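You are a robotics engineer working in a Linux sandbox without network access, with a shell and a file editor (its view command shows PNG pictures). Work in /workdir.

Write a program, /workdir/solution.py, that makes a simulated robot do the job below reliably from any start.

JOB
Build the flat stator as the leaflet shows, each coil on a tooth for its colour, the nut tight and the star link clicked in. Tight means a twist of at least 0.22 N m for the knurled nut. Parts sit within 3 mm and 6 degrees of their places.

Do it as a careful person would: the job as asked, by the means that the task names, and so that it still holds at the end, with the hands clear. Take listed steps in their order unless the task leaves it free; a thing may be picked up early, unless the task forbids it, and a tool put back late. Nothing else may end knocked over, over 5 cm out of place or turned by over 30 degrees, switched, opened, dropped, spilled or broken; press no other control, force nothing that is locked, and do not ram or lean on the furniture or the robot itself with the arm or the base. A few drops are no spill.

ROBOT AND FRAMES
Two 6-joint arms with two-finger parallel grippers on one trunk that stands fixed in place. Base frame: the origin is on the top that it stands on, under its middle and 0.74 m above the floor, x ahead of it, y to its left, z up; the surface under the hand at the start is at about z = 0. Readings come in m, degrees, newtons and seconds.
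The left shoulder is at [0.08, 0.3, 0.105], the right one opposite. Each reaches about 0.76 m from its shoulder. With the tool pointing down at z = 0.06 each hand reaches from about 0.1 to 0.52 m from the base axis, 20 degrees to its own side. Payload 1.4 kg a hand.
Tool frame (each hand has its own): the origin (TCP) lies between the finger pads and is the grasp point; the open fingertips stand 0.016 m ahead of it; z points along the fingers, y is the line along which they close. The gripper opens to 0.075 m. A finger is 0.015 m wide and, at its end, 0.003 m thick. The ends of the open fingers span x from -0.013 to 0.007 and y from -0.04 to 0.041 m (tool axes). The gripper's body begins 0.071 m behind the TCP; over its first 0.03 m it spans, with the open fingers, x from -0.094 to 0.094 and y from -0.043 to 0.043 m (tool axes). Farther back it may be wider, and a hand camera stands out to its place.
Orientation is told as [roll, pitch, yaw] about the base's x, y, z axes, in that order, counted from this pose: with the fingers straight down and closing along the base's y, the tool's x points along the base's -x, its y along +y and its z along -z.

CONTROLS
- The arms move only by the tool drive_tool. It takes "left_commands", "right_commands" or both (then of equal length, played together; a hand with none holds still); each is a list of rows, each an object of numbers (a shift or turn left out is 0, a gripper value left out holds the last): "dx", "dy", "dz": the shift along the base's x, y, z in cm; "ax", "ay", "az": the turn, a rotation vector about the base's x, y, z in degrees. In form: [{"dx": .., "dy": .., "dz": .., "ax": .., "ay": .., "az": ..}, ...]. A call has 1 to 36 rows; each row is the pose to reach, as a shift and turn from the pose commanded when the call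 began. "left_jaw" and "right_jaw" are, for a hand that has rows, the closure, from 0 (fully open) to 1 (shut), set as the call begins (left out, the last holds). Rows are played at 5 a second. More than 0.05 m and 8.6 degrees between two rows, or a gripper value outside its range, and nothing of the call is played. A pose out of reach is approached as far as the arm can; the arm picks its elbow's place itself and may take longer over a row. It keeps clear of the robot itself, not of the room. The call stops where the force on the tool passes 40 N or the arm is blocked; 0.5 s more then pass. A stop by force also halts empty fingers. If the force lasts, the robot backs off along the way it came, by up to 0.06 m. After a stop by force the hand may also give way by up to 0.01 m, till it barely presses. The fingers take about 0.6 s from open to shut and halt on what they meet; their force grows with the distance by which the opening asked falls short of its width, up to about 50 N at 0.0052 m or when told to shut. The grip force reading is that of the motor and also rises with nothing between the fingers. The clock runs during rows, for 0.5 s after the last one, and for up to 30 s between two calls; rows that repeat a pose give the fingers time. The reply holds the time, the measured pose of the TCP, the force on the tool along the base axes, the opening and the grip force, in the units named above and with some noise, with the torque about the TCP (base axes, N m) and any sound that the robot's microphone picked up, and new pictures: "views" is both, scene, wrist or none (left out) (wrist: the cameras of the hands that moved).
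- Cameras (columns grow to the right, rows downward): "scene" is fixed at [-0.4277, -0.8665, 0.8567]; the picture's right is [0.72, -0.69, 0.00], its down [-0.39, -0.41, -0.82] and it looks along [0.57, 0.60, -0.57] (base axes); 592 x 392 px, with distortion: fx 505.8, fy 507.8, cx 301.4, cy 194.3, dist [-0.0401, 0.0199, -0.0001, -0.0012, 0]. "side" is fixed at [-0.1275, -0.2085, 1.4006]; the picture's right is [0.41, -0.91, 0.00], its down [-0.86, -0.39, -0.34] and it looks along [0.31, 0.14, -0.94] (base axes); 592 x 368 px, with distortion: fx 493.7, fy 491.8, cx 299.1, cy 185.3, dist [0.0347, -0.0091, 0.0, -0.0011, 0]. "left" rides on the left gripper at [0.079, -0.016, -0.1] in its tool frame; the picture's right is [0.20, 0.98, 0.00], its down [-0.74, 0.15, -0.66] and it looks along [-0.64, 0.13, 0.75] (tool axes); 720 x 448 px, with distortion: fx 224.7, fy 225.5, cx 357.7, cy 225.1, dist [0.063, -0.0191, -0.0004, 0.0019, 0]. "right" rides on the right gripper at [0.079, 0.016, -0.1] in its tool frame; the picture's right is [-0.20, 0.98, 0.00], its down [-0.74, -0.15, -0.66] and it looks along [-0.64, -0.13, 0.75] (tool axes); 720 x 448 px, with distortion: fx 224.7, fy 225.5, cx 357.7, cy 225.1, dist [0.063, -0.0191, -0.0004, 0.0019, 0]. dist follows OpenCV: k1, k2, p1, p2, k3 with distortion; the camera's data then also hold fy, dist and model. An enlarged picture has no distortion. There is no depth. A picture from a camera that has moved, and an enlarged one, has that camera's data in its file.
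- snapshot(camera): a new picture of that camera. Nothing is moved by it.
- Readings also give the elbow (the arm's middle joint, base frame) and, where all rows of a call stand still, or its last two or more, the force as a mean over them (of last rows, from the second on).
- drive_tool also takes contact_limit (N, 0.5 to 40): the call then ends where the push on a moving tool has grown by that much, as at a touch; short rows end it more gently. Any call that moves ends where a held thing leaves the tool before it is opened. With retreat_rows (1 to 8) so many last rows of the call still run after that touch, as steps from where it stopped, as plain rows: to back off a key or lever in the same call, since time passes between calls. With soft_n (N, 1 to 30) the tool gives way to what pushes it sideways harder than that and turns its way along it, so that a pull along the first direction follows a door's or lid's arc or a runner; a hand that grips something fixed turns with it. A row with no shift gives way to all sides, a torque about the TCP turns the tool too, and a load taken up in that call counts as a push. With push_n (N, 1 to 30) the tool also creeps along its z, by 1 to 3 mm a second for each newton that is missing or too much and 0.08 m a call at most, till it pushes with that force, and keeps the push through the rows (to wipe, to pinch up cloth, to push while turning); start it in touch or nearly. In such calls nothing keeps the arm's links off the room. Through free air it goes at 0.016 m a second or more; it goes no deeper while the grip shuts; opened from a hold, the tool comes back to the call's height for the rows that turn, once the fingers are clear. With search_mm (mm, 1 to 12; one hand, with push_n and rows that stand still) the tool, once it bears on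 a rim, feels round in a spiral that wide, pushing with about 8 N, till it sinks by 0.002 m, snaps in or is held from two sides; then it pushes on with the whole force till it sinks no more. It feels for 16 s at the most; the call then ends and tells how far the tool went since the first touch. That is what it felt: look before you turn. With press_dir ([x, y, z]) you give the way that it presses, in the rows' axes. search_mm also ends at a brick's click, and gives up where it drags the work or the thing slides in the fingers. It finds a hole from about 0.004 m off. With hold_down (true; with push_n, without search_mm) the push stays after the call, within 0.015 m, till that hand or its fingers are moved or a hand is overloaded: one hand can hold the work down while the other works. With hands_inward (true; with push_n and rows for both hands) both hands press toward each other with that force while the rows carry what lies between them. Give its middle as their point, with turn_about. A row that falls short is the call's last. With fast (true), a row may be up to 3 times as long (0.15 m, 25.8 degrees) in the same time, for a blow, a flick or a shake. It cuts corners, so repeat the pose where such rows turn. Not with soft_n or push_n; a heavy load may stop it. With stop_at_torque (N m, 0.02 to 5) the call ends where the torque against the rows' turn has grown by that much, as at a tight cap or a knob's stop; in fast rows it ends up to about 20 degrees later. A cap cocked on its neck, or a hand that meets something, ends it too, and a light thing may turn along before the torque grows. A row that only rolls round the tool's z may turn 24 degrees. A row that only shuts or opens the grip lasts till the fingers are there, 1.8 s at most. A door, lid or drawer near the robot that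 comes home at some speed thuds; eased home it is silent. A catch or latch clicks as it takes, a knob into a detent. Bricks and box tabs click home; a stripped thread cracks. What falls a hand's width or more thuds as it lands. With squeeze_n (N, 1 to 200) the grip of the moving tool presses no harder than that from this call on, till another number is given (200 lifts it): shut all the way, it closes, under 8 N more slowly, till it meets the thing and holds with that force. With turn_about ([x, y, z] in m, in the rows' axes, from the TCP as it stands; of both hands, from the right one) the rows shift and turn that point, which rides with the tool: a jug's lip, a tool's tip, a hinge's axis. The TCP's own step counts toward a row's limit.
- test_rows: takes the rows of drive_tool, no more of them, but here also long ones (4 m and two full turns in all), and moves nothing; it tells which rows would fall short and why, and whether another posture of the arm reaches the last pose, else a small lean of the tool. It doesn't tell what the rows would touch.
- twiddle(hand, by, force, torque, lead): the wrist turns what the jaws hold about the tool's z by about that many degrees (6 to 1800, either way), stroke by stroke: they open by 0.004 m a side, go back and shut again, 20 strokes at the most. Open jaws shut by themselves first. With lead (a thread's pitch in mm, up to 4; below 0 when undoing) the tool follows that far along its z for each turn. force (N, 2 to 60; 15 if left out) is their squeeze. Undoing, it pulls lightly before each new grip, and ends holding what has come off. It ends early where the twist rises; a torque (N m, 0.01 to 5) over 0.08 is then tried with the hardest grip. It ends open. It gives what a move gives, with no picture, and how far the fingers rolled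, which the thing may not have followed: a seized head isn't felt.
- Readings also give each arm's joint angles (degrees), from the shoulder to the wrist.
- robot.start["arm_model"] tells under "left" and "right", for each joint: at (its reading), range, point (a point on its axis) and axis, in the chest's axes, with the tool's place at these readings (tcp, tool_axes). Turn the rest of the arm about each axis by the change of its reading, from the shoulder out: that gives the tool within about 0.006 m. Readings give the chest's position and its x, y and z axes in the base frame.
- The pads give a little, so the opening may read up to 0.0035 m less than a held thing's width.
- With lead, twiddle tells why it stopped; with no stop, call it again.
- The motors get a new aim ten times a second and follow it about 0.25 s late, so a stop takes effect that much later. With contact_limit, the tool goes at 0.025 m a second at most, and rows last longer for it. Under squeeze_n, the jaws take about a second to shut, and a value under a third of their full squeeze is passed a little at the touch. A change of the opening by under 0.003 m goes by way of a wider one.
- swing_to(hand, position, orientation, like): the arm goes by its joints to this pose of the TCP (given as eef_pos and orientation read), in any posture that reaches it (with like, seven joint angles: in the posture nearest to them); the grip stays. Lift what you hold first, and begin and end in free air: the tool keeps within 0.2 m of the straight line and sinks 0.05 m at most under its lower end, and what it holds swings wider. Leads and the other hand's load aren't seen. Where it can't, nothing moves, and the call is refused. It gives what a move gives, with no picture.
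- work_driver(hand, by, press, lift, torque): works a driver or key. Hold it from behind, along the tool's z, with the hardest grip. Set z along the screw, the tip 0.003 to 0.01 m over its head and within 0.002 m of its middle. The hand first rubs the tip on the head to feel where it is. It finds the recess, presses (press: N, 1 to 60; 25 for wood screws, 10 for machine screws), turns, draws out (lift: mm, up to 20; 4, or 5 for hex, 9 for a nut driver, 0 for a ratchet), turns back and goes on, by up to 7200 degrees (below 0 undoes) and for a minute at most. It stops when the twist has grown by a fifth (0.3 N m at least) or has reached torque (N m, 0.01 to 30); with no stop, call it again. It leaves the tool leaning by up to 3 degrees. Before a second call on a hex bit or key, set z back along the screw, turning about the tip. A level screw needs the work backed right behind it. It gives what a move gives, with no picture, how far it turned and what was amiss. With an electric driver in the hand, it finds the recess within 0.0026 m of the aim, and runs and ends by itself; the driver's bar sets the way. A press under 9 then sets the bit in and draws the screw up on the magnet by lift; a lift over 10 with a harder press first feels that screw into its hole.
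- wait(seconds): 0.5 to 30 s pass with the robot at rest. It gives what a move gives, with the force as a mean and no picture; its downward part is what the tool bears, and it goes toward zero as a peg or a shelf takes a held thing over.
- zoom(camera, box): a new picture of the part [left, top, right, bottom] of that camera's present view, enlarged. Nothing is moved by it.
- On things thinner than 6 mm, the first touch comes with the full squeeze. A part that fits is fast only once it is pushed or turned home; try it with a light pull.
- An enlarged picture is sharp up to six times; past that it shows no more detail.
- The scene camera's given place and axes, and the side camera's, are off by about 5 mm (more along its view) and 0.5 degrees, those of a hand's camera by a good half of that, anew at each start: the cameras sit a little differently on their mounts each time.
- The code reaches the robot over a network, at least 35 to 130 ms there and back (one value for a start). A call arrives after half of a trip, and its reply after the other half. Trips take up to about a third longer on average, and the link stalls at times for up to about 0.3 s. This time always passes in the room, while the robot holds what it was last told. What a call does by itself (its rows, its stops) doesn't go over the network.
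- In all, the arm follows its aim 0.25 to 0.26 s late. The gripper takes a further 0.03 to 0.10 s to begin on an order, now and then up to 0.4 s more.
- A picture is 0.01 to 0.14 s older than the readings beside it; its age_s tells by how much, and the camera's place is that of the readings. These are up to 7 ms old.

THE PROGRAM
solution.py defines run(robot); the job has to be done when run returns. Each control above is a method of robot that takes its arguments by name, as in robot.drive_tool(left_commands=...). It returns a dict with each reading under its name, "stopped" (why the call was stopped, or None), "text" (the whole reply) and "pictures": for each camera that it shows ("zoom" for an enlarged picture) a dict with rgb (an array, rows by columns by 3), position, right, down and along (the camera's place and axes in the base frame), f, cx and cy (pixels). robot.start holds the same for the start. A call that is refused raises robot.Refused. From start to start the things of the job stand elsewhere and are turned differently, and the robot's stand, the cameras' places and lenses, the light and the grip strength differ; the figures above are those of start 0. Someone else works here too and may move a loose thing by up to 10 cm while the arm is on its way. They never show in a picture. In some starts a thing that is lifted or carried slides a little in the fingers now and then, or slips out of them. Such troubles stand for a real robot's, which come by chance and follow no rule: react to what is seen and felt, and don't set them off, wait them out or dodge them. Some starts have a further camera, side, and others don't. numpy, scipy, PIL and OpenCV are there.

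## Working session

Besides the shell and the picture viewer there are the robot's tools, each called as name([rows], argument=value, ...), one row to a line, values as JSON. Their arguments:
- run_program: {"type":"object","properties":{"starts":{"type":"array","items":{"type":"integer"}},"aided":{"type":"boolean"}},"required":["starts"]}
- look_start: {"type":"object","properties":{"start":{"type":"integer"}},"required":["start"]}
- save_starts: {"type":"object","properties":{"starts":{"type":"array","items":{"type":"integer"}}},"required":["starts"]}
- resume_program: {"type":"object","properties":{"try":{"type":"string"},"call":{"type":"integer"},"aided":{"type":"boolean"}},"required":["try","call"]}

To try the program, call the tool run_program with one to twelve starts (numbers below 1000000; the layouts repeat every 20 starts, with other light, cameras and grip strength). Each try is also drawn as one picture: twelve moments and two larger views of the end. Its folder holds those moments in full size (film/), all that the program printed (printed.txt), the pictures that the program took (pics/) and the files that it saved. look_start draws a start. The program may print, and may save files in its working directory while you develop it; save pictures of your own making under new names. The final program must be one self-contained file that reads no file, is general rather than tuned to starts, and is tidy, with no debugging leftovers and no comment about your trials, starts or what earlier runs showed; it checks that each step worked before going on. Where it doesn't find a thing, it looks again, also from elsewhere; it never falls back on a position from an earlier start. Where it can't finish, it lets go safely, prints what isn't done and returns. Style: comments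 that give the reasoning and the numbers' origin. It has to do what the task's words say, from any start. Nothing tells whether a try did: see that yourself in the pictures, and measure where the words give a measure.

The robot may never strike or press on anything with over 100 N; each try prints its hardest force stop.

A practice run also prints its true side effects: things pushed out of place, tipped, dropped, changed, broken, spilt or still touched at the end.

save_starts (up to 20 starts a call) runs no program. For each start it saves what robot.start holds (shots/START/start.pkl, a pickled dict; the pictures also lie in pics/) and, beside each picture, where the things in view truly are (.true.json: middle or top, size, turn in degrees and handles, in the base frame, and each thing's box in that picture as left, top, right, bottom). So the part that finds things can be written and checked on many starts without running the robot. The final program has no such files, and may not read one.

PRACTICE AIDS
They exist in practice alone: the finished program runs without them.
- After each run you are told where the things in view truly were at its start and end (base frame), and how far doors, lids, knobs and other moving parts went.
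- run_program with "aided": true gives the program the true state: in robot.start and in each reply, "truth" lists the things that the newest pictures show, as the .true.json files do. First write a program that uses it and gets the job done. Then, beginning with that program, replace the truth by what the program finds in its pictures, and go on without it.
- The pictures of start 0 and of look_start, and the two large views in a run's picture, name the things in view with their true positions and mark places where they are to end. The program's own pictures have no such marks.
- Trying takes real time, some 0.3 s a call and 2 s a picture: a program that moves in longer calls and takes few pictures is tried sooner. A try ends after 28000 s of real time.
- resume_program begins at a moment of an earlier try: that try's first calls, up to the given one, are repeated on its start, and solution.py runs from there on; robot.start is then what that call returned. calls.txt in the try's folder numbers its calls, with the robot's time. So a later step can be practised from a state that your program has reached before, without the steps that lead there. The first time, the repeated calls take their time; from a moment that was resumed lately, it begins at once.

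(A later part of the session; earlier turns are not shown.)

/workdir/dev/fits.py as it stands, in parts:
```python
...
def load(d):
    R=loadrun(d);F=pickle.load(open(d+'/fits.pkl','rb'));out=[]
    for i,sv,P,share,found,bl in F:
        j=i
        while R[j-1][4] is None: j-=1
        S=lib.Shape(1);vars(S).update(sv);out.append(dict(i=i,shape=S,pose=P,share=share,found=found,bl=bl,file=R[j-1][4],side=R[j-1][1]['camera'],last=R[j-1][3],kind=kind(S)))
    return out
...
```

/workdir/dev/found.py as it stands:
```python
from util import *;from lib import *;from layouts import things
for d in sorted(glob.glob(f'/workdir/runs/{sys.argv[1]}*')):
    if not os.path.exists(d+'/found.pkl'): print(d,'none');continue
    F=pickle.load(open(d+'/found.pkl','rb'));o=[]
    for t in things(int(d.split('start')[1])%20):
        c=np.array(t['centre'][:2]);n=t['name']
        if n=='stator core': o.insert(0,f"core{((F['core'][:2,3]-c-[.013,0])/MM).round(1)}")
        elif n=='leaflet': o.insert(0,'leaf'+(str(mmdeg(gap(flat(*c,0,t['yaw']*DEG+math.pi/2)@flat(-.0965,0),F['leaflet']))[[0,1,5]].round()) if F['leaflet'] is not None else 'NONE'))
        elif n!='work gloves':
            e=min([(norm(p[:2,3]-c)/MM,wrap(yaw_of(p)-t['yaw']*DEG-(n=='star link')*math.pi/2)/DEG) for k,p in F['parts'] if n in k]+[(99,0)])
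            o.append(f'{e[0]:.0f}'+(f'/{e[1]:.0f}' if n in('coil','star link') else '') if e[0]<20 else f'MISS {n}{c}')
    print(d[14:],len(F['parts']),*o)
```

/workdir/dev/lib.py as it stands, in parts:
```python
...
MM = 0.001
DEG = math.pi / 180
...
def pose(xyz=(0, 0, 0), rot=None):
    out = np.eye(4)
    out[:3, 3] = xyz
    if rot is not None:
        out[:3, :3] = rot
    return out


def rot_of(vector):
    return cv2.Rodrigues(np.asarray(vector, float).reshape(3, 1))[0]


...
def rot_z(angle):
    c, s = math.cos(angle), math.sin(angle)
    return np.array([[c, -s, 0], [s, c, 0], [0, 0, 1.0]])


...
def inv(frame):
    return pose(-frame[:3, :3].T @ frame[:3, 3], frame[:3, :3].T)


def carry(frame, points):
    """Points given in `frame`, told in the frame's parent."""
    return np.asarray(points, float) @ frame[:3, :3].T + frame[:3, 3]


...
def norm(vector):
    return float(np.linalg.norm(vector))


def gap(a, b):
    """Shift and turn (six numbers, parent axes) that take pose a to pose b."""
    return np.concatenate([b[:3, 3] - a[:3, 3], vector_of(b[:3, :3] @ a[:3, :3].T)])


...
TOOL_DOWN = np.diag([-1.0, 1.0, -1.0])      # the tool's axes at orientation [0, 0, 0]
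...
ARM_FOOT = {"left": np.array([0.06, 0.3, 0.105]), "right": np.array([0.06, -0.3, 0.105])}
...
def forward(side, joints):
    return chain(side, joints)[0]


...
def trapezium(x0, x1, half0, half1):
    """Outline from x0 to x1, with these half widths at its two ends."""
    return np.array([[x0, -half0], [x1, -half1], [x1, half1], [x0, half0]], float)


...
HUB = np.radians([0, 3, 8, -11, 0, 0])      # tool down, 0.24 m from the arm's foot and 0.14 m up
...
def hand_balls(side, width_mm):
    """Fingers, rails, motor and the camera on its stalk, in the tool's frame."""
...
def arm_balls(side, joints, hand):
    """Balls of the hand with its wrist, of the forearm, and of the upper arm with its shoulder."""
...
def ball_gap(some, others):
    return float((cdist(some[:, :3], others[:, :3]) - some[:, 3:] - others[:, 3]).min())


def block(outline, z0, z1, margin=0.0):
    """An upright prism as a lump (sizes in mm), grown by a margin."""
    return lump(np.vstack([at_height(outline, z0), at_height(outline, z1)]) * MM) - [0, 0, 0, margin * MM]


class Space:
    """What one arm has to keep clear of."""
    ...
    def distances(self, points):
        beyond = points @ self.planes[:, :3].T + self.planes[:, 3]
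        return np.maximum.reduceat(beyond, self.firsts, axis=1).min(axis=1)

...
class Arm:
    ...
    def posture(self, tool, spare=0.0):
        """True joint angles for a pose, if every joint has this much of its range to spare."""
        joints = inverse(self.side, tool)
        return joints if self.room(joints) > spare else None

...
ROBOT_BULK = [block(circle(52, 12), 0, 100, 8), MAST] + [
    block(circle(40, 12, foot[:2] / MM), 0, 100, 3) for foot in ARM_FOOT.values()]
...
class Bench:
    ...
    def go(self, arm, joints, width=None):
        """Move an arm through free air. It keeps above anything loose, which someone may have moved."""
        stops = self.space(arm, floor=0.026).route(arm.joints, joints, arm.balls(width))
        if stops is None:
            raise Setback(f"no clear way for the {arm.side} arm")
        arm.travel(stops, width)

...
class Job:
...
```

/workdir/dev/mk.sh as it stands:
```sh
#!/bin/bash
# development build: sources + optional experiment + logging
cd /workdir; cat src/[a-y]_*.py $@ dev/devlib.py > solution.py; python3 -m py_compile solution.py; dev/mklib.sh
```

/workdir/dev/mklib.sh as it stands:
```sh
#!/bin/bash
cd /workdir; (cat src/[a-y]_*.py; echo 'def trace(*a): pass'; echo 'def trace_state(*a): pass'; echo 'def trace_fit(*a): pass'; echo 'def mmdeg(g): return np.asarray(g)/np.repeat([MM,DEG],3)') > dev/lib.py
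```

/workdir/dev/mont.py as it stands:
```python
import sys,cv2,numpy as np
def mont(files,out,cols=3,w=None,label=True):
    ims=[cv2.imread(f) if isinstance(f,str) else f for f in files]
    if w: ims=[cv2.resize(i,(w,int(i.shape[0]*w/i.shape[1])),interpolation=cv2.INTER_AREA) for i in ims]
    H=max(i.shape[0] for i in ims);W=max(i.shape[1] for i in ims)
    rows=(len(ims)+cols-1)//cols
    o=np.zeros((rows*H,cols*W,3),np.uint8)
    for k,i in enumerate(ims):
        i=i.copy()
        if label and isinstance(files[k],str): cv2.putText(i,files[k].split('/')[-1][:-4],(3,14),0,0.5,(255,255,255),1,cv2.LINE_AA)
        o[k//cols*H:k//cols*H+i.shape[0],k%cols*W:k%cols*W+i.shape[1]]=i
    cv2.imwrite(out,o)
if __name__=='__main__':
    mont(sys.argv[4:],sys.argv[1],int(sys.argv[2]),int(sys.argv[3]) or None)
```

```bash
cd /workdir; cat runs/010_start16/trace.txt | cut -c1-170; echo; tail -25 runs/010_start2/trace.txt | cut -c1-170; cd dev; python3 found.py 010; python3 -c "
import pickle
C=pickle.load(open('/workdir/runs/010_start2/log.pkl','rb'))
n,kw,r=C[-1];print(n,len(kw['right_commands']),r['stopped'],r['text'])"
```

```text
6 cal 1 0.33 [ 366.  -100.2] [-1.2  0.4  0.4  0.3 -1.5  1.9] [-0.  0. -0. -0. -0.  0.]
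10 cal 2 0.43 [365.4 -99.5] [-1.1  0.2  0.5  0.3 -1.5  2. ] [ 1.3  0.2  0.3  0.6  1.3 -2.1]
14 cal 3 0.52 [365.6 -96.3] [-0.2  0.2  0.5  0.7 -1.2  2.9] [ 1.8  0.6 -0.   0.5  1.4 -1.6]
16 cal 4 0.76 [367.6 -93.6] [ 0.5  0.4  0.3  0.7 -0.9  3.7] [ 1.9  1.2 -0.5  0.3  1.5 -1.4]
18 cal 5 0.80 [367.6 -94.7] [ 0.4  0.6  0.1  0.8 -1.   3.6] [ 1.8  1.1 -0.4  0.3  1.5 -1.5]
20 cal 6 0.85 [367.7 -95.2] [ 0.4  0.7 -0.   0.8 -1.1  3.6] [ 1.7  1.  -0.4  0.4  1.4 -1.6]
22 cal 7 0.88 [368.2 -95.8] [ 0.4  0.9 -0.3  0.9 -1.2  3.5] [ 1.5  1.  -0.4  0.3  1.4 -1.8]
25 cal 8 0.94 [366.5 -97.8] [ 0.1  1.  -0.4  0.9 -1.2  3.4] [ 0.8  0.8 -0.5  0.7  0.8 -2.2]
27 cal 9 0.92 [367.1 -97.7] [ 0.2  1.  -0.5  0.9 -1.2  3.4] [ 0.7  1.  -0.7  0.7  0.8 -2.4]
29 cal 10 0.92 [367. -98.] [ 0.2  1.1 -0.6  1.  -1.2  3.4] [ 0.7  0.9 -0.6  0.8  0.9 -2.4]
31 cal 11 0.90 [367.  -98.2] [ 0.1  1.1 -0.6  1.  -1.2  3.4] [ 0.7  0.9 -0.6  0.8  0.9 -2.4]
33 cal 12 0.93 [366.7 -98.7] [ 0.1  1.1 -0.7  1.  -1.2  3.3] [ 0.7  0.7 -0.5  0.8  0.9 -2.4]
71 STATE
74 pick red coil right 0 [-0.  -2.4 -1.  -0.4  0.3 -0. ]
76 pick red coil right 0 [-0.2 -0.4  0.3 -0.3  0.3 -0. ]
77  down [-0.8  0.4  2.4  0.2 -0.3 -0.2] [-0.3 -0.4  1. ]
78  shut 33.20 [2.  0.3 3.6]
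80  held 33.20 [-1.2 -0.2  2.1  0.1  0.7 -0.3]
83  line [-1.2 -0.1 36.  -0.4  0.5 -0.6] [0.4 0.1 1.7]
86  line [-0.4  1.4 26.1 -0.1  0.  -0.4] [-0.3  1.   0.4]
89  line [-0.3  1.4 25.4 -0.  -0.1 -0.4] [-1.4 -2.4 -1. ]
92  line [-1.6  0.3 26.4 -0.2  0.1 -0.2] [-2.3 -2.  -2.1]
95  line [ 0.1 -1.8 26.4 -0.1  0.1  0.3] [-0.8 -0.3 -0.7]
98  line [ 0.1 -1.7 26.4 -0.1  0.1  0.3] [ 0.6  1.  -0.7]
101  line [ 1.5  1.1 24.6  0.2 -0.2  0.1] [3.2 3.8 0.2]
104  line [ 0.5  0.4 25.8  0.1 -0.1  0.1] [-2.7 -2.1 -2.7]
105  enter [ 0.2  0.  18.6 -0.   0.   0.1] [-0.6 -0.4  0.9]
106  home [-0.4  0.4  0.3 -0.  -0.2 -0. ] [0.3 1.9 3.8]
111  seated [-0.6  0.2 -0.2 -0.3  0.1  0. ]
111 cal 12 0.93 [366.7 -98.7] [ 0.1  1.1 -0.7  1.  -1.2  3.3] [ 0.7  0.7 -0.5  0.8  0.9 -2.4]
111 STATE
113 pick red coil right 0 [-0.3 -1.   1.9 -0.2 -0.1  0.1]
114  down [-1.5 -0.3  0.9  0.2  0.1 -0.2] [0.5 1.2 0.6]
115  shut 33.30 [-0.7  1.3  1. ]
117  held 33.30 [-0.5 -0.3  1.2  0.1  0.4  0.1]
120  line [-1.1 -2.7 34.4  0.1  0.3 -0. ] [5.  1.8 0.7]
123  line [-0.5  0.8 25.9  0.2  0.1  0.1] [4.  1.9 0. ]
126  line [ 0.   0.8 25.9  0.1 -0.1  0.2] [ 2.5  0.8 -0.4]
129  line [ 1.6  0.2 27.5 -0.1 -0.2  0.1] [-3.4 -2.2 -2.7]
132  line [ 0.6  0.6 26.3 -0.  -0.1  0.1] [4.  1.6 0.7]
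135  line [-0.4  1.1 24.9  0.1  0.   0.1] [4.2 2.2 0.1]
138  line [-0.4  1.  25.2  0.1 -0.1  0.2] [ 1.6  1.9 -1.1]
141  line [ 0.5 -1.9 29.2 -0.4 -0.1 -0.1] [-4.6 -4.  -2.3]
144  line [-1.  -1.1 26.7 -0.1  0.4 -0.2] [0.7 0.5 0.6]
147  line [-0.5 -1.  25.7 -0.   0.1 -0.1] [1.2 0.9 1.5]

124  shut 33.40 [-0.4 -4.7 -0.7]
126  held 33.40 [ 0.1  0.5  0.1 -0.1 -0.1  0.1]
129  line [ 0.8  2.5 35.4  0.2  0.  -0.2] [ 0.2 -0.4  0.7]
132  line [ 1.   1.2 26.   0.2  0.1 -0.1] [ 0.2 -0.4  0.5]
135  line [ 0.6 -0.5 24.8 -0.1  0.  -0.1] [2.5 0.6 0.5]
138  line [ 0.1 -0.6 24.8 -0.1  0.   0.1] [ 0.4  0.  -1.8]
139  enter [-0.2 -0.7 18.8  0.1  0.   0.2] [-0.2 -0.3  1.2]
140  home [-0.1  0.1  0.   0.   0.   0.1] [0.7 0.7 4. ]
145  seated [-0.4  0.4  0.4  0.4  0.2  0.3]
145 cal 15 0.77 [267.2 -51.6] [ 0.6  1.  -0.   1.4 -0.7 -2.5] [-0.6  0.2  0.2  0.8  0.1 -0.5]
145 STATE
147 pick yellow coil right 0 [-1.4 -3.3  0.4 -0.  -0.2 -0.2]
148  down [-1.2 -0.9 -0.4 -0.1  0.1 -0.1] [2.3 2.5 1. ]
149  shut 33.20 [-2.1 -1.7  0.6]
151  held 33.20 [ 0.5  0.3  0.2  0.  -0.  -0. ]
154  line [-0.7  2.1 35.3  0.1 -0.1 -0.3] [ 0.3 -0.4  1. ]
157  line [ 0.3  1.  25.4  0.2 -0.3  0. ] [0.7 1.3 0.1]
160  line [-0.1 -0.1 25.8 -0.1 -0.   0.1] [2.1 2.7 1.1]
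161  enter [ 0.6  0.  17.3 -0.1  0.1  0.1] [-0.8 -0.5  0.9]
162  home [0.6 0.2 0.5 0.  0.1 0.1] [0.5 3.  7.3]
167  seated [ 0.7 -0.1  0.1 -0.1  0.1  0.1]
167 cal 16 0.77 [266.6 -51.6] [ 0.5  1.   0.1  1.4 -0.7 -2.5] [-0.5  0.1  0.3  0.8  0.1 -0.4]
167 STATE
170 SETBACK the yellow coil is not where it was
172 SETBACK the right arm was stopped on its way
010_start16 13 leaf[5. 1. 0.] core[-1.3  1.3] 3/-0 5/-0 4/-0 2/0 6/-0 4/0 5/-0 5/-0 2/0 8 3 2/-0
010_start2 13 core[-0.5 -1.5] leaf[ 5. -1.  0.] 1/-0 3/-0 2/0 6/-0 1/-0 1/0 1/1 0/0 6/0 9 3 1/1
drive_tool 15 None t: 217.7
left_eef_pos: [0.2935, 0.3832, 0.1439]
left_orientation: [-0.6, -2.4, 17.1]
left_force: [0.9, 0.3, -1.0]
left_ft_torque: [0.04, 0.0, 0.0]
left_width: 0.0462
left_gripper_force: 0.0
left_joint angles: [-19.6, 2.2, 0.0, 97.7, 77.7, 89.3, -2.5]
left_elbow: [0.0865, 0.3101, 0.3685]
right_eef_pos: [0.1406, -0.235, 0.0665]
right_orientation: [0.6, -0.4, -8.9]
right_force: [1.2, 0.8, 1.3]
right_ft_torque: [0.02, 0.02, 0.0]
right_width: 0.0465
right_gripper_force: 0.1
right_joint angles: [24.8, -31.3, 0.0, 140.4, 70.2, 89.7, 33.6]
right_elbow: [-0.0439, -0.3501, 0.3301]
right hand out of reach, approached as far as the arm can: row 14 (row 14: the arm would meet the robot's body; short by 0.011 m and 2.0 degrees)
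right joints allow a turn about the tool's z of: [0.0, -30.0]
chest position: [0.0, 0.0002, 0.105]
chest axes: [[1.0, 0.0, 0.0], [0.0, 1.0, 0.0], [0.0, 0.0, 1.0]]
```

```bash
cd /workdir; cat > exp/e7.py <<'E'

def run(robot):
    job = Job(robot); B = job.bench
    dice = np.random.default_rng(1); out = []
    for arm in B.arms: B.go(arm, HUB)
    for arm in B.arms:
        n = 0
        while n < 130:
            foot = ARM_FOOT[arm.side]
            if n % 3: 
                a = dice.uniform(-1.9, 1.9); r = dice.uniform(0.05, 0.15); p = foot[:2] + r * np.array([math.cos(a), math.sin(a)])
            else:
                p = np.array([dice.uniform(0.03, 0.12), dice.uniform(-0.1, 0.1)]); a = math.atan2(*(p - foot[:2])[::-1])
            rot = rot_z(a + dice.uniform(-2, 2)) @ rot_of([dice.uniform(-.2, .2), dice.uniform(-.5, .5), 0]) @ TOOL_DOWN
            q = arm.posture(pose([*p, dice.uniform(0.02, 0.09)], rot), 2 * DEG)
            if q is None: continue
            n += 1
            way = [arm.joints + (q - arm.joints) * s for s in np.r_[np.linspace(.08, .4, 6), np.linspace(.42, 1, 30)]]
            steps = [gap(arm.command, forward(arm.side, j)) * np.repeat([100, 1 / DEG], 3) for j in way]
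            rows = [dict(zip(("dx", "dy", "dz", "ax", "ay", "az"), s.tolist())) for s in steps]
            try: t = robot.test_rows(**{arm.side + "_commands": rows})["text"]
            except robot.Refused as e: t = "REF " + str(e)
            out.append((arm.side, way, t))
    _pk.dump(out, open("rows.pkl", "wb"))
E
dev/mk.sh exp/e7.py
```

```text
(no output)
```

run_program(starts=[2], aided=true)

```text
start 2: the program ran to its end; ended at 14 s after 262 calls; force stops 0; side effects: none; picture: runs/011_start2/film.png
truly, at the start (base frame, m): coil middle [0.074, 0.127, 0.01], turned -52.0 degrees; coil middle [0.134, -0.233, 0.01], turned 83.0 degrees; coil middle [0.208, 0.294, 0.01], turned 168.0 degrees; coil middle [0.21, -0.342, 0.01], turned -20.0 degrees; coil middle [0.11, -0.027, 0.01], turned -72.0 degrees; coil middle [0.33, -0.2, 0.01], turned 79.0 degrees; coil middle [0.354, 0.094, 0.01], turned 179.0 degrees; coil middle [0.396, -0.053, 0.01], turned 171.0 degrees; coil middle [0.219, -0.209, 0.01], turned -27.0 degrees; clamp disc middle [0.352, 0.356, 0.008], turned -28.0 degrees; knurled nut middle [0.316, -0.339, 0.007], turned 0.0 degrees; star link middle [0.372, -0.263, 0.012], turned 176.0 degrees; work gloves middle [0.524, 0.398, 0.013], turned -82.0 degrees; leaflet middle [0.536, -0.034, 0.133], turned -90.0 degrees; stator core middle [0.255, -0.05, 0.031], turned -90.0 degrees
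truly, at the end (base frame, m): coil middle [0.074, 0.127, 0.01], turned -52.0 degrees; coil middle [0.134, -0.233, 0.01], turned 83.0 degrees; coil middle [0.208, 0.294, 0.01], turned 168.0 degrees; coil middle [0.21, -0.342, 0.01], turned -20.0 degrees; coil middle [0.11, -0.027, 0.01], turned -72.0 degrees; coil middle [0.33, -0.2, 0.01], turned 79.0 degrees; coil middle [0.354, 0.094, 0.01], turned 179.0 degrees; coil middle [0.396, -0.053, 0.01], turned 171.0 degrees; coil middle [0.219, -0.209, 0.01], turned -27.0 degrees; clamp disc middle [0.352, 0.356, 0.008], turned -28.0 degrees; knurled nut middle [0.316, -0.339, 0.007], turned 0.0 degrees; star link middle [0.372, -0.263, 0.012], turned 176.0 degrees; work gloves middle [0.524, 0.398, 0.013], turned -82.0 degrees; stator core middle [0.255, -0.05, 0.031], turned -90.0 degrees; leaflet middle [0.536, -0.034, 0.133], turned -90.0 degrees
calls 263 wall 72 cpu 2
```

```bash
cd /workdir/dev; cat > t.py <<'E'
from util import *;from lib import *;import re
O=pickle.load(open('../runs/011_start2/rows.pkl','rb'))
import collections
print(O[1][2][:600]);print(O[2][2][:600])
C=collections.Counter()
rows=[]
for side,way,t in O:
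    m=re.search(r'\(row (\d+): ([^;)]*)',t) or re.search(r'row (\d+): ([^;)]*)',t)
    why=m.group(2) if m else 'ok';C[why]+=1
    k=int(m.group(1))-1 if m else 35
    def cl(j):
        fr,fo,up=arm_balls(side,j,hand_balls(side,75));b=np.vstack([fr,fo])
        S=Space(side,ROBOT_BULK[:2],np.array([[0,0,9,.01]]));S2=Space(side,ROBOT_BULK[2:],np.array([[0,0,9,.01]]))
        return np.array([ball_gap(fr,up),(S.distances(b[:,:3])-b[:,3]).min(),(S2.distances(b[:,:3])-b[:,3]).min()])*1e3
    c=cl(way[k]) if m else np.min([cl(j) for j in way],axis=0)
    T=forward(side,way[k])
    rows.append((why[:40],c.min(),c.argmin(),side,np.degrees(way[k]).round(),norm(T[:2,3]-ARM_FOOT[side][:2])))
print(C)
for why in C:
    for a in range(3):
        print(why,a,np.sort([r[1] for r in rows if r[0]==why[:40] and r[2]==a]).round())
for r in sorted([r for r in rows if 'meet' in r[0]],key=lambda r:-r[1])[:25]: print(r)
E
python3 t.py
```

```text
left hand would fall short: row 28, 29, 30, 31, 32, 33, 34, 35, 36 (row 28: the arm would meet the robot's body; short by 0.003 m and 1.0 degrees; no clear posture reaches the last pose from here)
every row is in reach
Counter({"the arm would meet the robot's body": 172, 'ok': 82, 'joint 6 at its end (1 is at the shoulder': 6})
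ok 0 [-5. -4. -1.  2.  3.  3.  5.  5.  7.  7.  8.  8.  8. 10. 11. 11. 13. 13. 14. 15. 16. 17. 18. 19. 22. 22. 23. 23. 25. 25. 26. 28. 31. 31. 32. 32. 36. 37. 40. 42. 44. 44.
 55. 59.]
ok 1 [-23. -23. -20. -19. -19. -18. -18. -16. -13. -13.  -9.  -9.  -8.  -8.  -6.  -4.  -3.  -2.  -1.  -1.  -1.   2.   2.   2.   2.   3.   4.   7.   7.   9.  10.  11.  15.
  18.  18.  21.  23.]
ok 2 [57.]
the arm would meet the robot's body 0 [-13.  -9.  -9.  -9.  -8.  -7.  -6.  -6.  -6.  -5.  -5.  -5.  -5.  -5.  -5.  -5.  -4.  -4.  -4.  -4.  -4.  -4.  -4.  -3.  -3.  -3.  -3.  -3.  -3.  -3.  -3.  -3.  -2.
  -2.  -2.  -2.  -2.  -2.  -2.  -1.  -1.  -1.  -1.  -0.  -0.  -0.  -0.  -0.   0.   0.   0.   0.   0.   0.   0.   0.   1.   1.   1.   1.   1.   1.   2.   2.   2.   2.
   2.   2.   3.   3.   3.   3.   3.   3.   3.   3.   4.   4.   4.   4.   4.   4.   4.   4.   4.   4.   5.   5.   5.   5.   5.   5.   5.   5.   6.   6.   6.   6.   6.
   6.   7.   7.   7.   7.   7.   7.   8.   8.   8.   9.   9.   9.   9.  12.  12.  13.  14.  16.  16.  17.  17.  19.  27.  30.  49.]
the arm would meet the robot's body 1 [-37. -34. -31. -30. -29. -29. -29. -29. -29. -28. -28. -28. -28. -27. -27. -27. -26. -26. -25. -25. -25. -25. -24. -24. -23. -22. -20. -20. -18. -18. -18. -18. -17.
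 -17. -17. -16. -15. -13. -13. -13. -13. -12. -11. -10.  -9.  -8.  -7.]
the arm would meet the robot's body 2 []
joint 6 at its end (1 is at the shoulder 0 []
joint 6 at its end (1 is at the shoulder 1 [-6. -4. -4.  2. 26. 35.]
joint 6 at its end (1 is at the shoulder 2 []
("the arm would meet the robot's body", np.float64(48.56336839099972), np.int64(0), 'left', array([109.,  -8.,  40., -20.,   4., -34.]), 0.14019444400552433)
("the arm would meet the robot's body", np.float64(30.17591024147657), np.int64(0), 'left', array([ 81., -23.,  47., -25.,   3., -37.]), 0.13639790976079855)
("the arm would meet the robot's body", np.float64(26.75475587017425), np.int64(0), 'left', array([ 78., -15.,  43., -16.,   5., -24.]), 0.11280298884984571)
("the arm would meet the robot's body", np.float64(19.065365356748373), np.int64(0), 'right', array([-70., -38.,  59., -36.,  -2.,  37.]), 0.14170969697134503)
("the arm would meet the robot's body", np.float64(16.97631314580795), np.int64(0), 'left', array([-75., -33.,  53., -29.,   8.,  67.]), 0.14529377912837976)
("the arm would meet the robot's body", np.float64(16.650399109380093), np.int64(0), 'right', array([-64., -14.,  51., -25.,  -9.,  30.]), 0.11068560668114122)
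("the arm would meet the robot's body", np.float64(16.0072860253897), np.int64(0), 'left', array([-80.,  -2.,  38., -19.,  -3.,  16.]), 0.13461688077288617)
("the arm would meet the robot's body", np.float64(15.602498378430848), np.int64(0), 'right', array([-86., -20.,  45., -16., -10.,  11.]), 0.10377955180649932)
("the arm would meet the robot's body", np.float64(14.236009555300459), np.int64(0), 'right', array([ 85., -27.,  48., -20., -19., -56.]), 0.12218210415732805)
("the arm would meet the robot's body", np.float64(12.803323659250326), np.int64(0), 'right', array([ 75.,  -9.,  42., -22.,  -7., -22.]), 0.12921076347269186)
("the arm would meet the robot's body", np.float64(11.886657497948754), np.int64(0), 'right', array([ 78., -28.,  50., -15.,  25., 113.]), 0.1410653011452902)
("the arm would meet the robot's body", np.float64(11.715025180687725), np.int64(0), 'right', array([-40., -31.,  53., -26.,  14.,  38.]), 0.1154680262330282)
("the arm would meet the robot's body", np.float64(9.422700925897594), np.int64(0), 'right', array([ 82., -32.,  49., -20.,  -3., -65.]), 0.13015589412281536)
("the arm would meet the robot's body", np.float64(9.328955270243682), np.int64(0), 'right', array([ 24., -37.,  47., -19.,   2., -27.]), 0.11164883831503629)
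("the arm would meet the robot's body", np.float64(8.795936293347454), np.int64(0), 'right', array([-90., -42.,  52., -25.,   7.,  44.]), 0.12665144869408315)
("the arm would meet the robot's body", np.float64(8.78804323624694), np.int64(0), 'right', array([ 39., -36.,  47., -17.,  -3.,  42.]), 0.11551825038162909)
("the arm would meet the robot's body", np.float64(8.05171819594392), np.int64(0), 'left', array([  2., -26.,  53., -22.,  24.,  86.]), 0.1279444457795078)
("the arm would meet the robot's body", np.float64(7.843538133983946), np.int64(0), 'right', array([ 50., -33.,  56., -29.,   6., -45.]), 0.12940500145477005)
("the arm would meet the robot's body", np.float64(7.78805706960934), np.int64(0), 'left', array([ 37., -31.,  43., -11.,   0., -39.]), 0.10219704940257157)
("the arm would meet the robot's body", np.float64(7.344019825922754), np.int64(0), 'left', array([ 23., -26.,  41.,  -9.,  -0.,  32.]), 0.09717713931483613)
("the arm would meet the robot's body", np.float64(7.188660413280583), np.int64(0), 'left', array([ 21., -25.,  46., -15.,  -3., -48.]), 0.10592055565425768)
("the arm would meet the robot's body", np.float64(7.174208095698506), np.int64(0), 'left', array([-74., -33.,  47., -20.,   0.,  26.]), 0.11860569808693998)
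("the arm would meet the robot's body", np.float64(7.096502923899753), np.int64(0), 'right', array([-20., -33.,  40.,  -8.,   3., -26.]), 0.09323304758918101)
("the arm would meet the robot's body", np.float64(6.816544944285033), np.int64(0), 'right', array([-19., -23.,  42., -10.,  -1.,  42.]), 0.10323966353376388)
("the arm would meet the robot's body", np.float64(6.710121078182141), np.int64(0), 'left', array([-29., -15.,  50., -18.,   1., -15.]), 0.07479019734026102)
```

```bash
cd /workdir/dev; cat >> t.py <<'E'
print()
for side,way,t in O:
    m=re.search(r'\(row (\d+): ([^;)]*)',t)
    if not m or 'meet' not in m.group(2): continue
    j=way[int(m.group(1))-1]
    fr,fo,up=arm_balls(side,j,hand_balls(side,75))
    S=Space(side,[block(trapezium(24,96,100,100)+[0,ARM_FOOT[side][1]/MM],0,20)],np.array([[0,0,9,.01]]))
    S0=Space(side,ROBOT_BULK[:2],np.array([[0,0,9,.01]]))
    g=ball_gap(fr,up)*1e3;D=cdist(fr[:,:3],up[:,:3])-fr[:,3:]-up[:,3];a,b=np.unravel_index(D.argmin(),D.shape)
    if g>6 and (S0.distances(fr[:,:3])-fr[:,3]).min()>0: print(side,round(g),'plate',round((S.distances(fr[:,:3])-fr[:,3]).min()*1e3),(carry(inv(forward(side,j)),fr[a,:3])*1e3).round(),b)
E
python3 t.py | sed -n '/^$/,$p' | tail -40; cat plan0.py
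```

```text
left 8 plate 64 [  4.  43. -20.] 1
left 7 plate 13 [  78.  -16. -101.] 3
left 30 plate 26 [ -2.  50. -55.] 1
left 8 plate 44 [ -2. -50. -55.] 0
left 16 plate 23 [  88.  -16. -112.] 4
left 6 plate 42 [  4.  43. -20.] 1
left 6 plate 46 [  5. -40.   3.] 1
left 17 plate 14 [ -3. -51. -70.] 1
left 7 plate 45 [  79.  -16. -101.] 3
left 49 plate 25 [ -0.  48. -43.] 1
left 7 plate 62 [  5. -40.  -4.] 0
left 27 plate 37 [  2.  45. -31.] 1
left 6 plate 65 [ 5. 40.  3.] 0
left 7 plate 44 [  2.  45. -31.] 1
right 9 plate 35 [ -2. -50. -55.] 0
right 17 plate 10 [ -2. -51. -55.] 0
right 9 plate 35 [ -2.  51. -55.] 0
right 9 plate 48 [  78.   16. -100.] 3
right 14 plate 38 [ -2.  50. -55.] 1
right 19 plate 6 [ -3. -51. -70.] 0
right 9 plate 48 [  2. -45. -31.] 1
right 6 plate 76 [  5. -40.   3.] 0
right 16 plate 35 [  88.   16. -112.] 4
right 8 plate 31 [ -3.  51. -70.] 0
right 7 plate 79 [ 5. 40.  3.] 1
right 13 plate 25 [  78.   16. -101.] 3
right 7 plate 60 [  5. -40.  -4.] 1
right 6 plate 43 [  5. -41. -11.] 1
right 12 plate 20 [  78.   16. -100.] 1
right 12 plate 22 [-51. -51. -55.] 0
from util import *;from lib import *;from layouts import things
import time
class Fake:
    start=pickle.load(open('../shots/0/start.pkl','rb'))
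def put(arm,q): arm.angles=q;arm.reading=forward(arm.side,q)
LEN=[]
def trav(s,stops,width=None): LEN.append(len(stops));put(s,stops[-1])
Arm.travel=trav
def seat(T,e): return SimpleNamespace(pose=T,entry=e)
for s in map(int,sys.argv[1:]):
    t0=time.time();rng=np.random.default_rng(s);B=Bench([Arm(Fake,'left'),Arm(Fake,'right')]);cols=list(rng.permutation(list(COIL_KEYS)*3));LEN.clear()
    for t in things(s%20):
        c=t['centre'];n=t['name'];y=t['yaw']*DEG+(rng.uniform(0,7) if s>=20 else 0)
        if n=='stator core': B.core=flat(c[0]+.013,c[1])
        elif n=='leaflet': B.leaflet=flat(c[0],c[1],0,t['yaw']*DEG+math.pi/2)@flat(-.0965,0)
        elif n!='work gloves': B.parts.append(Part(KINDS[cols.pop() if n=='coil' else n.split()[1]],flat(c[0],c[1],0,y)))
    out=[]
    for i,k in enumerate(KINDS):
        if i<3: seats=[seat(flat(0,0,0,tooth_angle(j))@flat(.05,0,.0165),.021) for j in range(i,9,3)]
        elif k=='link': seats=[seat(flat(-.091,0,.0206),.007)]
        else: seats=[seat(flat(0,0,.0365 if k=='disc' else .0515,y*DEG),.022 if k=='disc' else .007) for y in range(0,360,20)]
        todo=[p for p in B.parts if p.kind is KINDS[k]];n=0
        while todo and n<10:
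            n+=1;M=[(B.plan(p,seats,B.arms),p) for p in todo];M=[m for m in M if m[0]]
            if not M: out.append(f'NOPLAN {k} {[p.pose[:2,3] for p in todo]}');break
            m,p=min(M,key=lambda m:m[0].cost);a=m.arm
            try:
                B.reach(a,raised(p.pose@m.grip.tool,LIFT),m.grip.width+.012);a.width=m.grip.width;a.load=p;a.held=inv(m.grip.tool)
                F=B.core@m.seat.pose if m.seat else m.spot
                B.reach(a,raised(F@m.grip.tool,m.seat.entry+.012 if m.seat else LIFT))
            except Setback as e: out.append(f'FAIL {e} {p.pose[:2,3]} {a.load is not None}');F=B.core@m.seat.pose if m.seat else m.spot
            p.pose=F;a.load=None
            if m.seat: todo.remove(p);seats=[x for x in seats if x is not m.seat]
            out.append((a.side[0].upper() if m.seat else a.side[0]+'>')+(f'({m.grip.pitch},{m.grip.width*1000:.0f})' if abs(m.grip.pitch)>20 or not m.grip.square else '')+f'{m.cost:.0f}')
    print(s,' '.join(out),f'{time.time()-t0:.0f}s',np.bincount(LEN)[2:],flush=True)
```

```bash
cd /workdir/dev; python3 -c "
from util import *
for d in ('010_start2','010_start16'):
    F=pickle.load(open('../runs/'+d+'/found.pkl','rb'))
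    print([(k,(p[:2,3]*1000).round().tolist()) for k,p in F['parts'] if 'red' not in k and 'blue' not in k])
"; python3 fits.py 010_start2 | cut -c1-900;  python3 fits.py 010_start16 | cut -c1-900
```

```text
[('star link', [373.0, -264.0]), ('yellow coil', [396.0, -53.0]), ('yellow coil', [110.0, -28.0]), ('clamp disc', [350.0, 347.0]), ('knurled nut', [315.0, -342.0]), ('yellow coil', [132.0, -234.0]), ('knurled nut', [310.0, -323.0])]
[('star link', [454.0, -354.0]), ('yellow coil', [208.0, 93.0]), ('yellow coil', [244.0, 190.0]), ('clamp disc', [247.0, 300.0]), ('knurled nut', [506.0, -335.0]), ('yellow coil', [162.0, -243.0]), ('knurled nut', [495.0, -319.0])]
1:fin0.99/137 2:fin1.00/138 5:cor0.94/453 9:cor0.96/474 13:cor0.98/376 15:cor0.98/322 17:cor0.96/337 19:cor0.94/400 21:cor1.00/394 24:cor0.99/376 26:cor0.95/391 28:cor0.98/358 30:cor0.99/337 32:cor0.93/370 35:red0.96/223 36:red1.00/180 37:blu1.00/173 38:blu1.00/173 39:lin0.93/164 40:yel0.89/207 41:yel1.00/69 44:yel0.16/29 45:dis1.00/163 46:nut0.91/118 51:red1.00/115 52:blu1.00/183 55:yel1.00/135 61:lin0.35/54 62:lin0.29/44 63:yel0.11/18 64:dis0.19/31 65:nut0.82/111 70:lin0.00/0 75:red1.00/173 79:red1.00/146 81:red1.00/146 82:cor0.95/311 84:red1.00/146 85:cor0.94/294 87:red0.98/143 88:cor0.94/284 94:cor0.94/281 95:red1.00/106 98:red1.00/162 100:red1.00/162 104:red0.94/137 106:red0.96/140 107:cor0.96/325 109:red0.98/143 110:cor0.95/316 116:cor0.94/355 117:red0.82/103 120:red1.00/173 122:red1.00/173 126:red1.00/146 128:red1.00/146 129:cor0.93/219 131:red0.99/144 132:cor0.94/218 134:red0.99/
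1:fin1.00/138 2:fin0.99/137 5:cor0.11/47 6:cor0.96/404 10:cor0.98/486 14:cor0.97/328 16:cor0.98/312 18:cor0.91/292 20:cor0.91/341 22:cor0.94/324 25:cor0.96/399 27:cor0.97/360 29:cor1.00/310 31:cor1.00/318 33:cor0.94/409 36:red0.99/229 37:red1.00/92 38:red1.00/130 39:blu1.00/147 40:blu1.00/185 41:blu1.00/206 42:lin0.94/166 43:yel0.13/25 44:yel1.00/167 45:yel1.00/185 46:dis1.00/189 47:nut0.91/125 54:yel1.00/99 62:dis0.21/37 63:nut0.84/116 68:dis0.00/0 71:lin0.44/31 74:red1.00/138 76:red1.00/138 80:red0.98/122 82:red1.00/124 83:cor0.96/320 85:red1.00/124 86:cor0.94/303 88:red1.00/124 89:cor0.94/313 91:red1.00/124 92:cor0.94/313 94:red1.00/124 95:cor0.92/310 97:red1.00/124 98:cor0.94/312 100:red1.00/124 101:cor0.94/311 103:red1.00/124 104:cor0.93/302 110:cor0.95/348 111:red0.99/84 113:red1.00/138 117:red0.97/120 119:red0.94/117 120:cor0.90/294 122:red0.94/117 123:cor0.93/291 125:red0.94/117 
```

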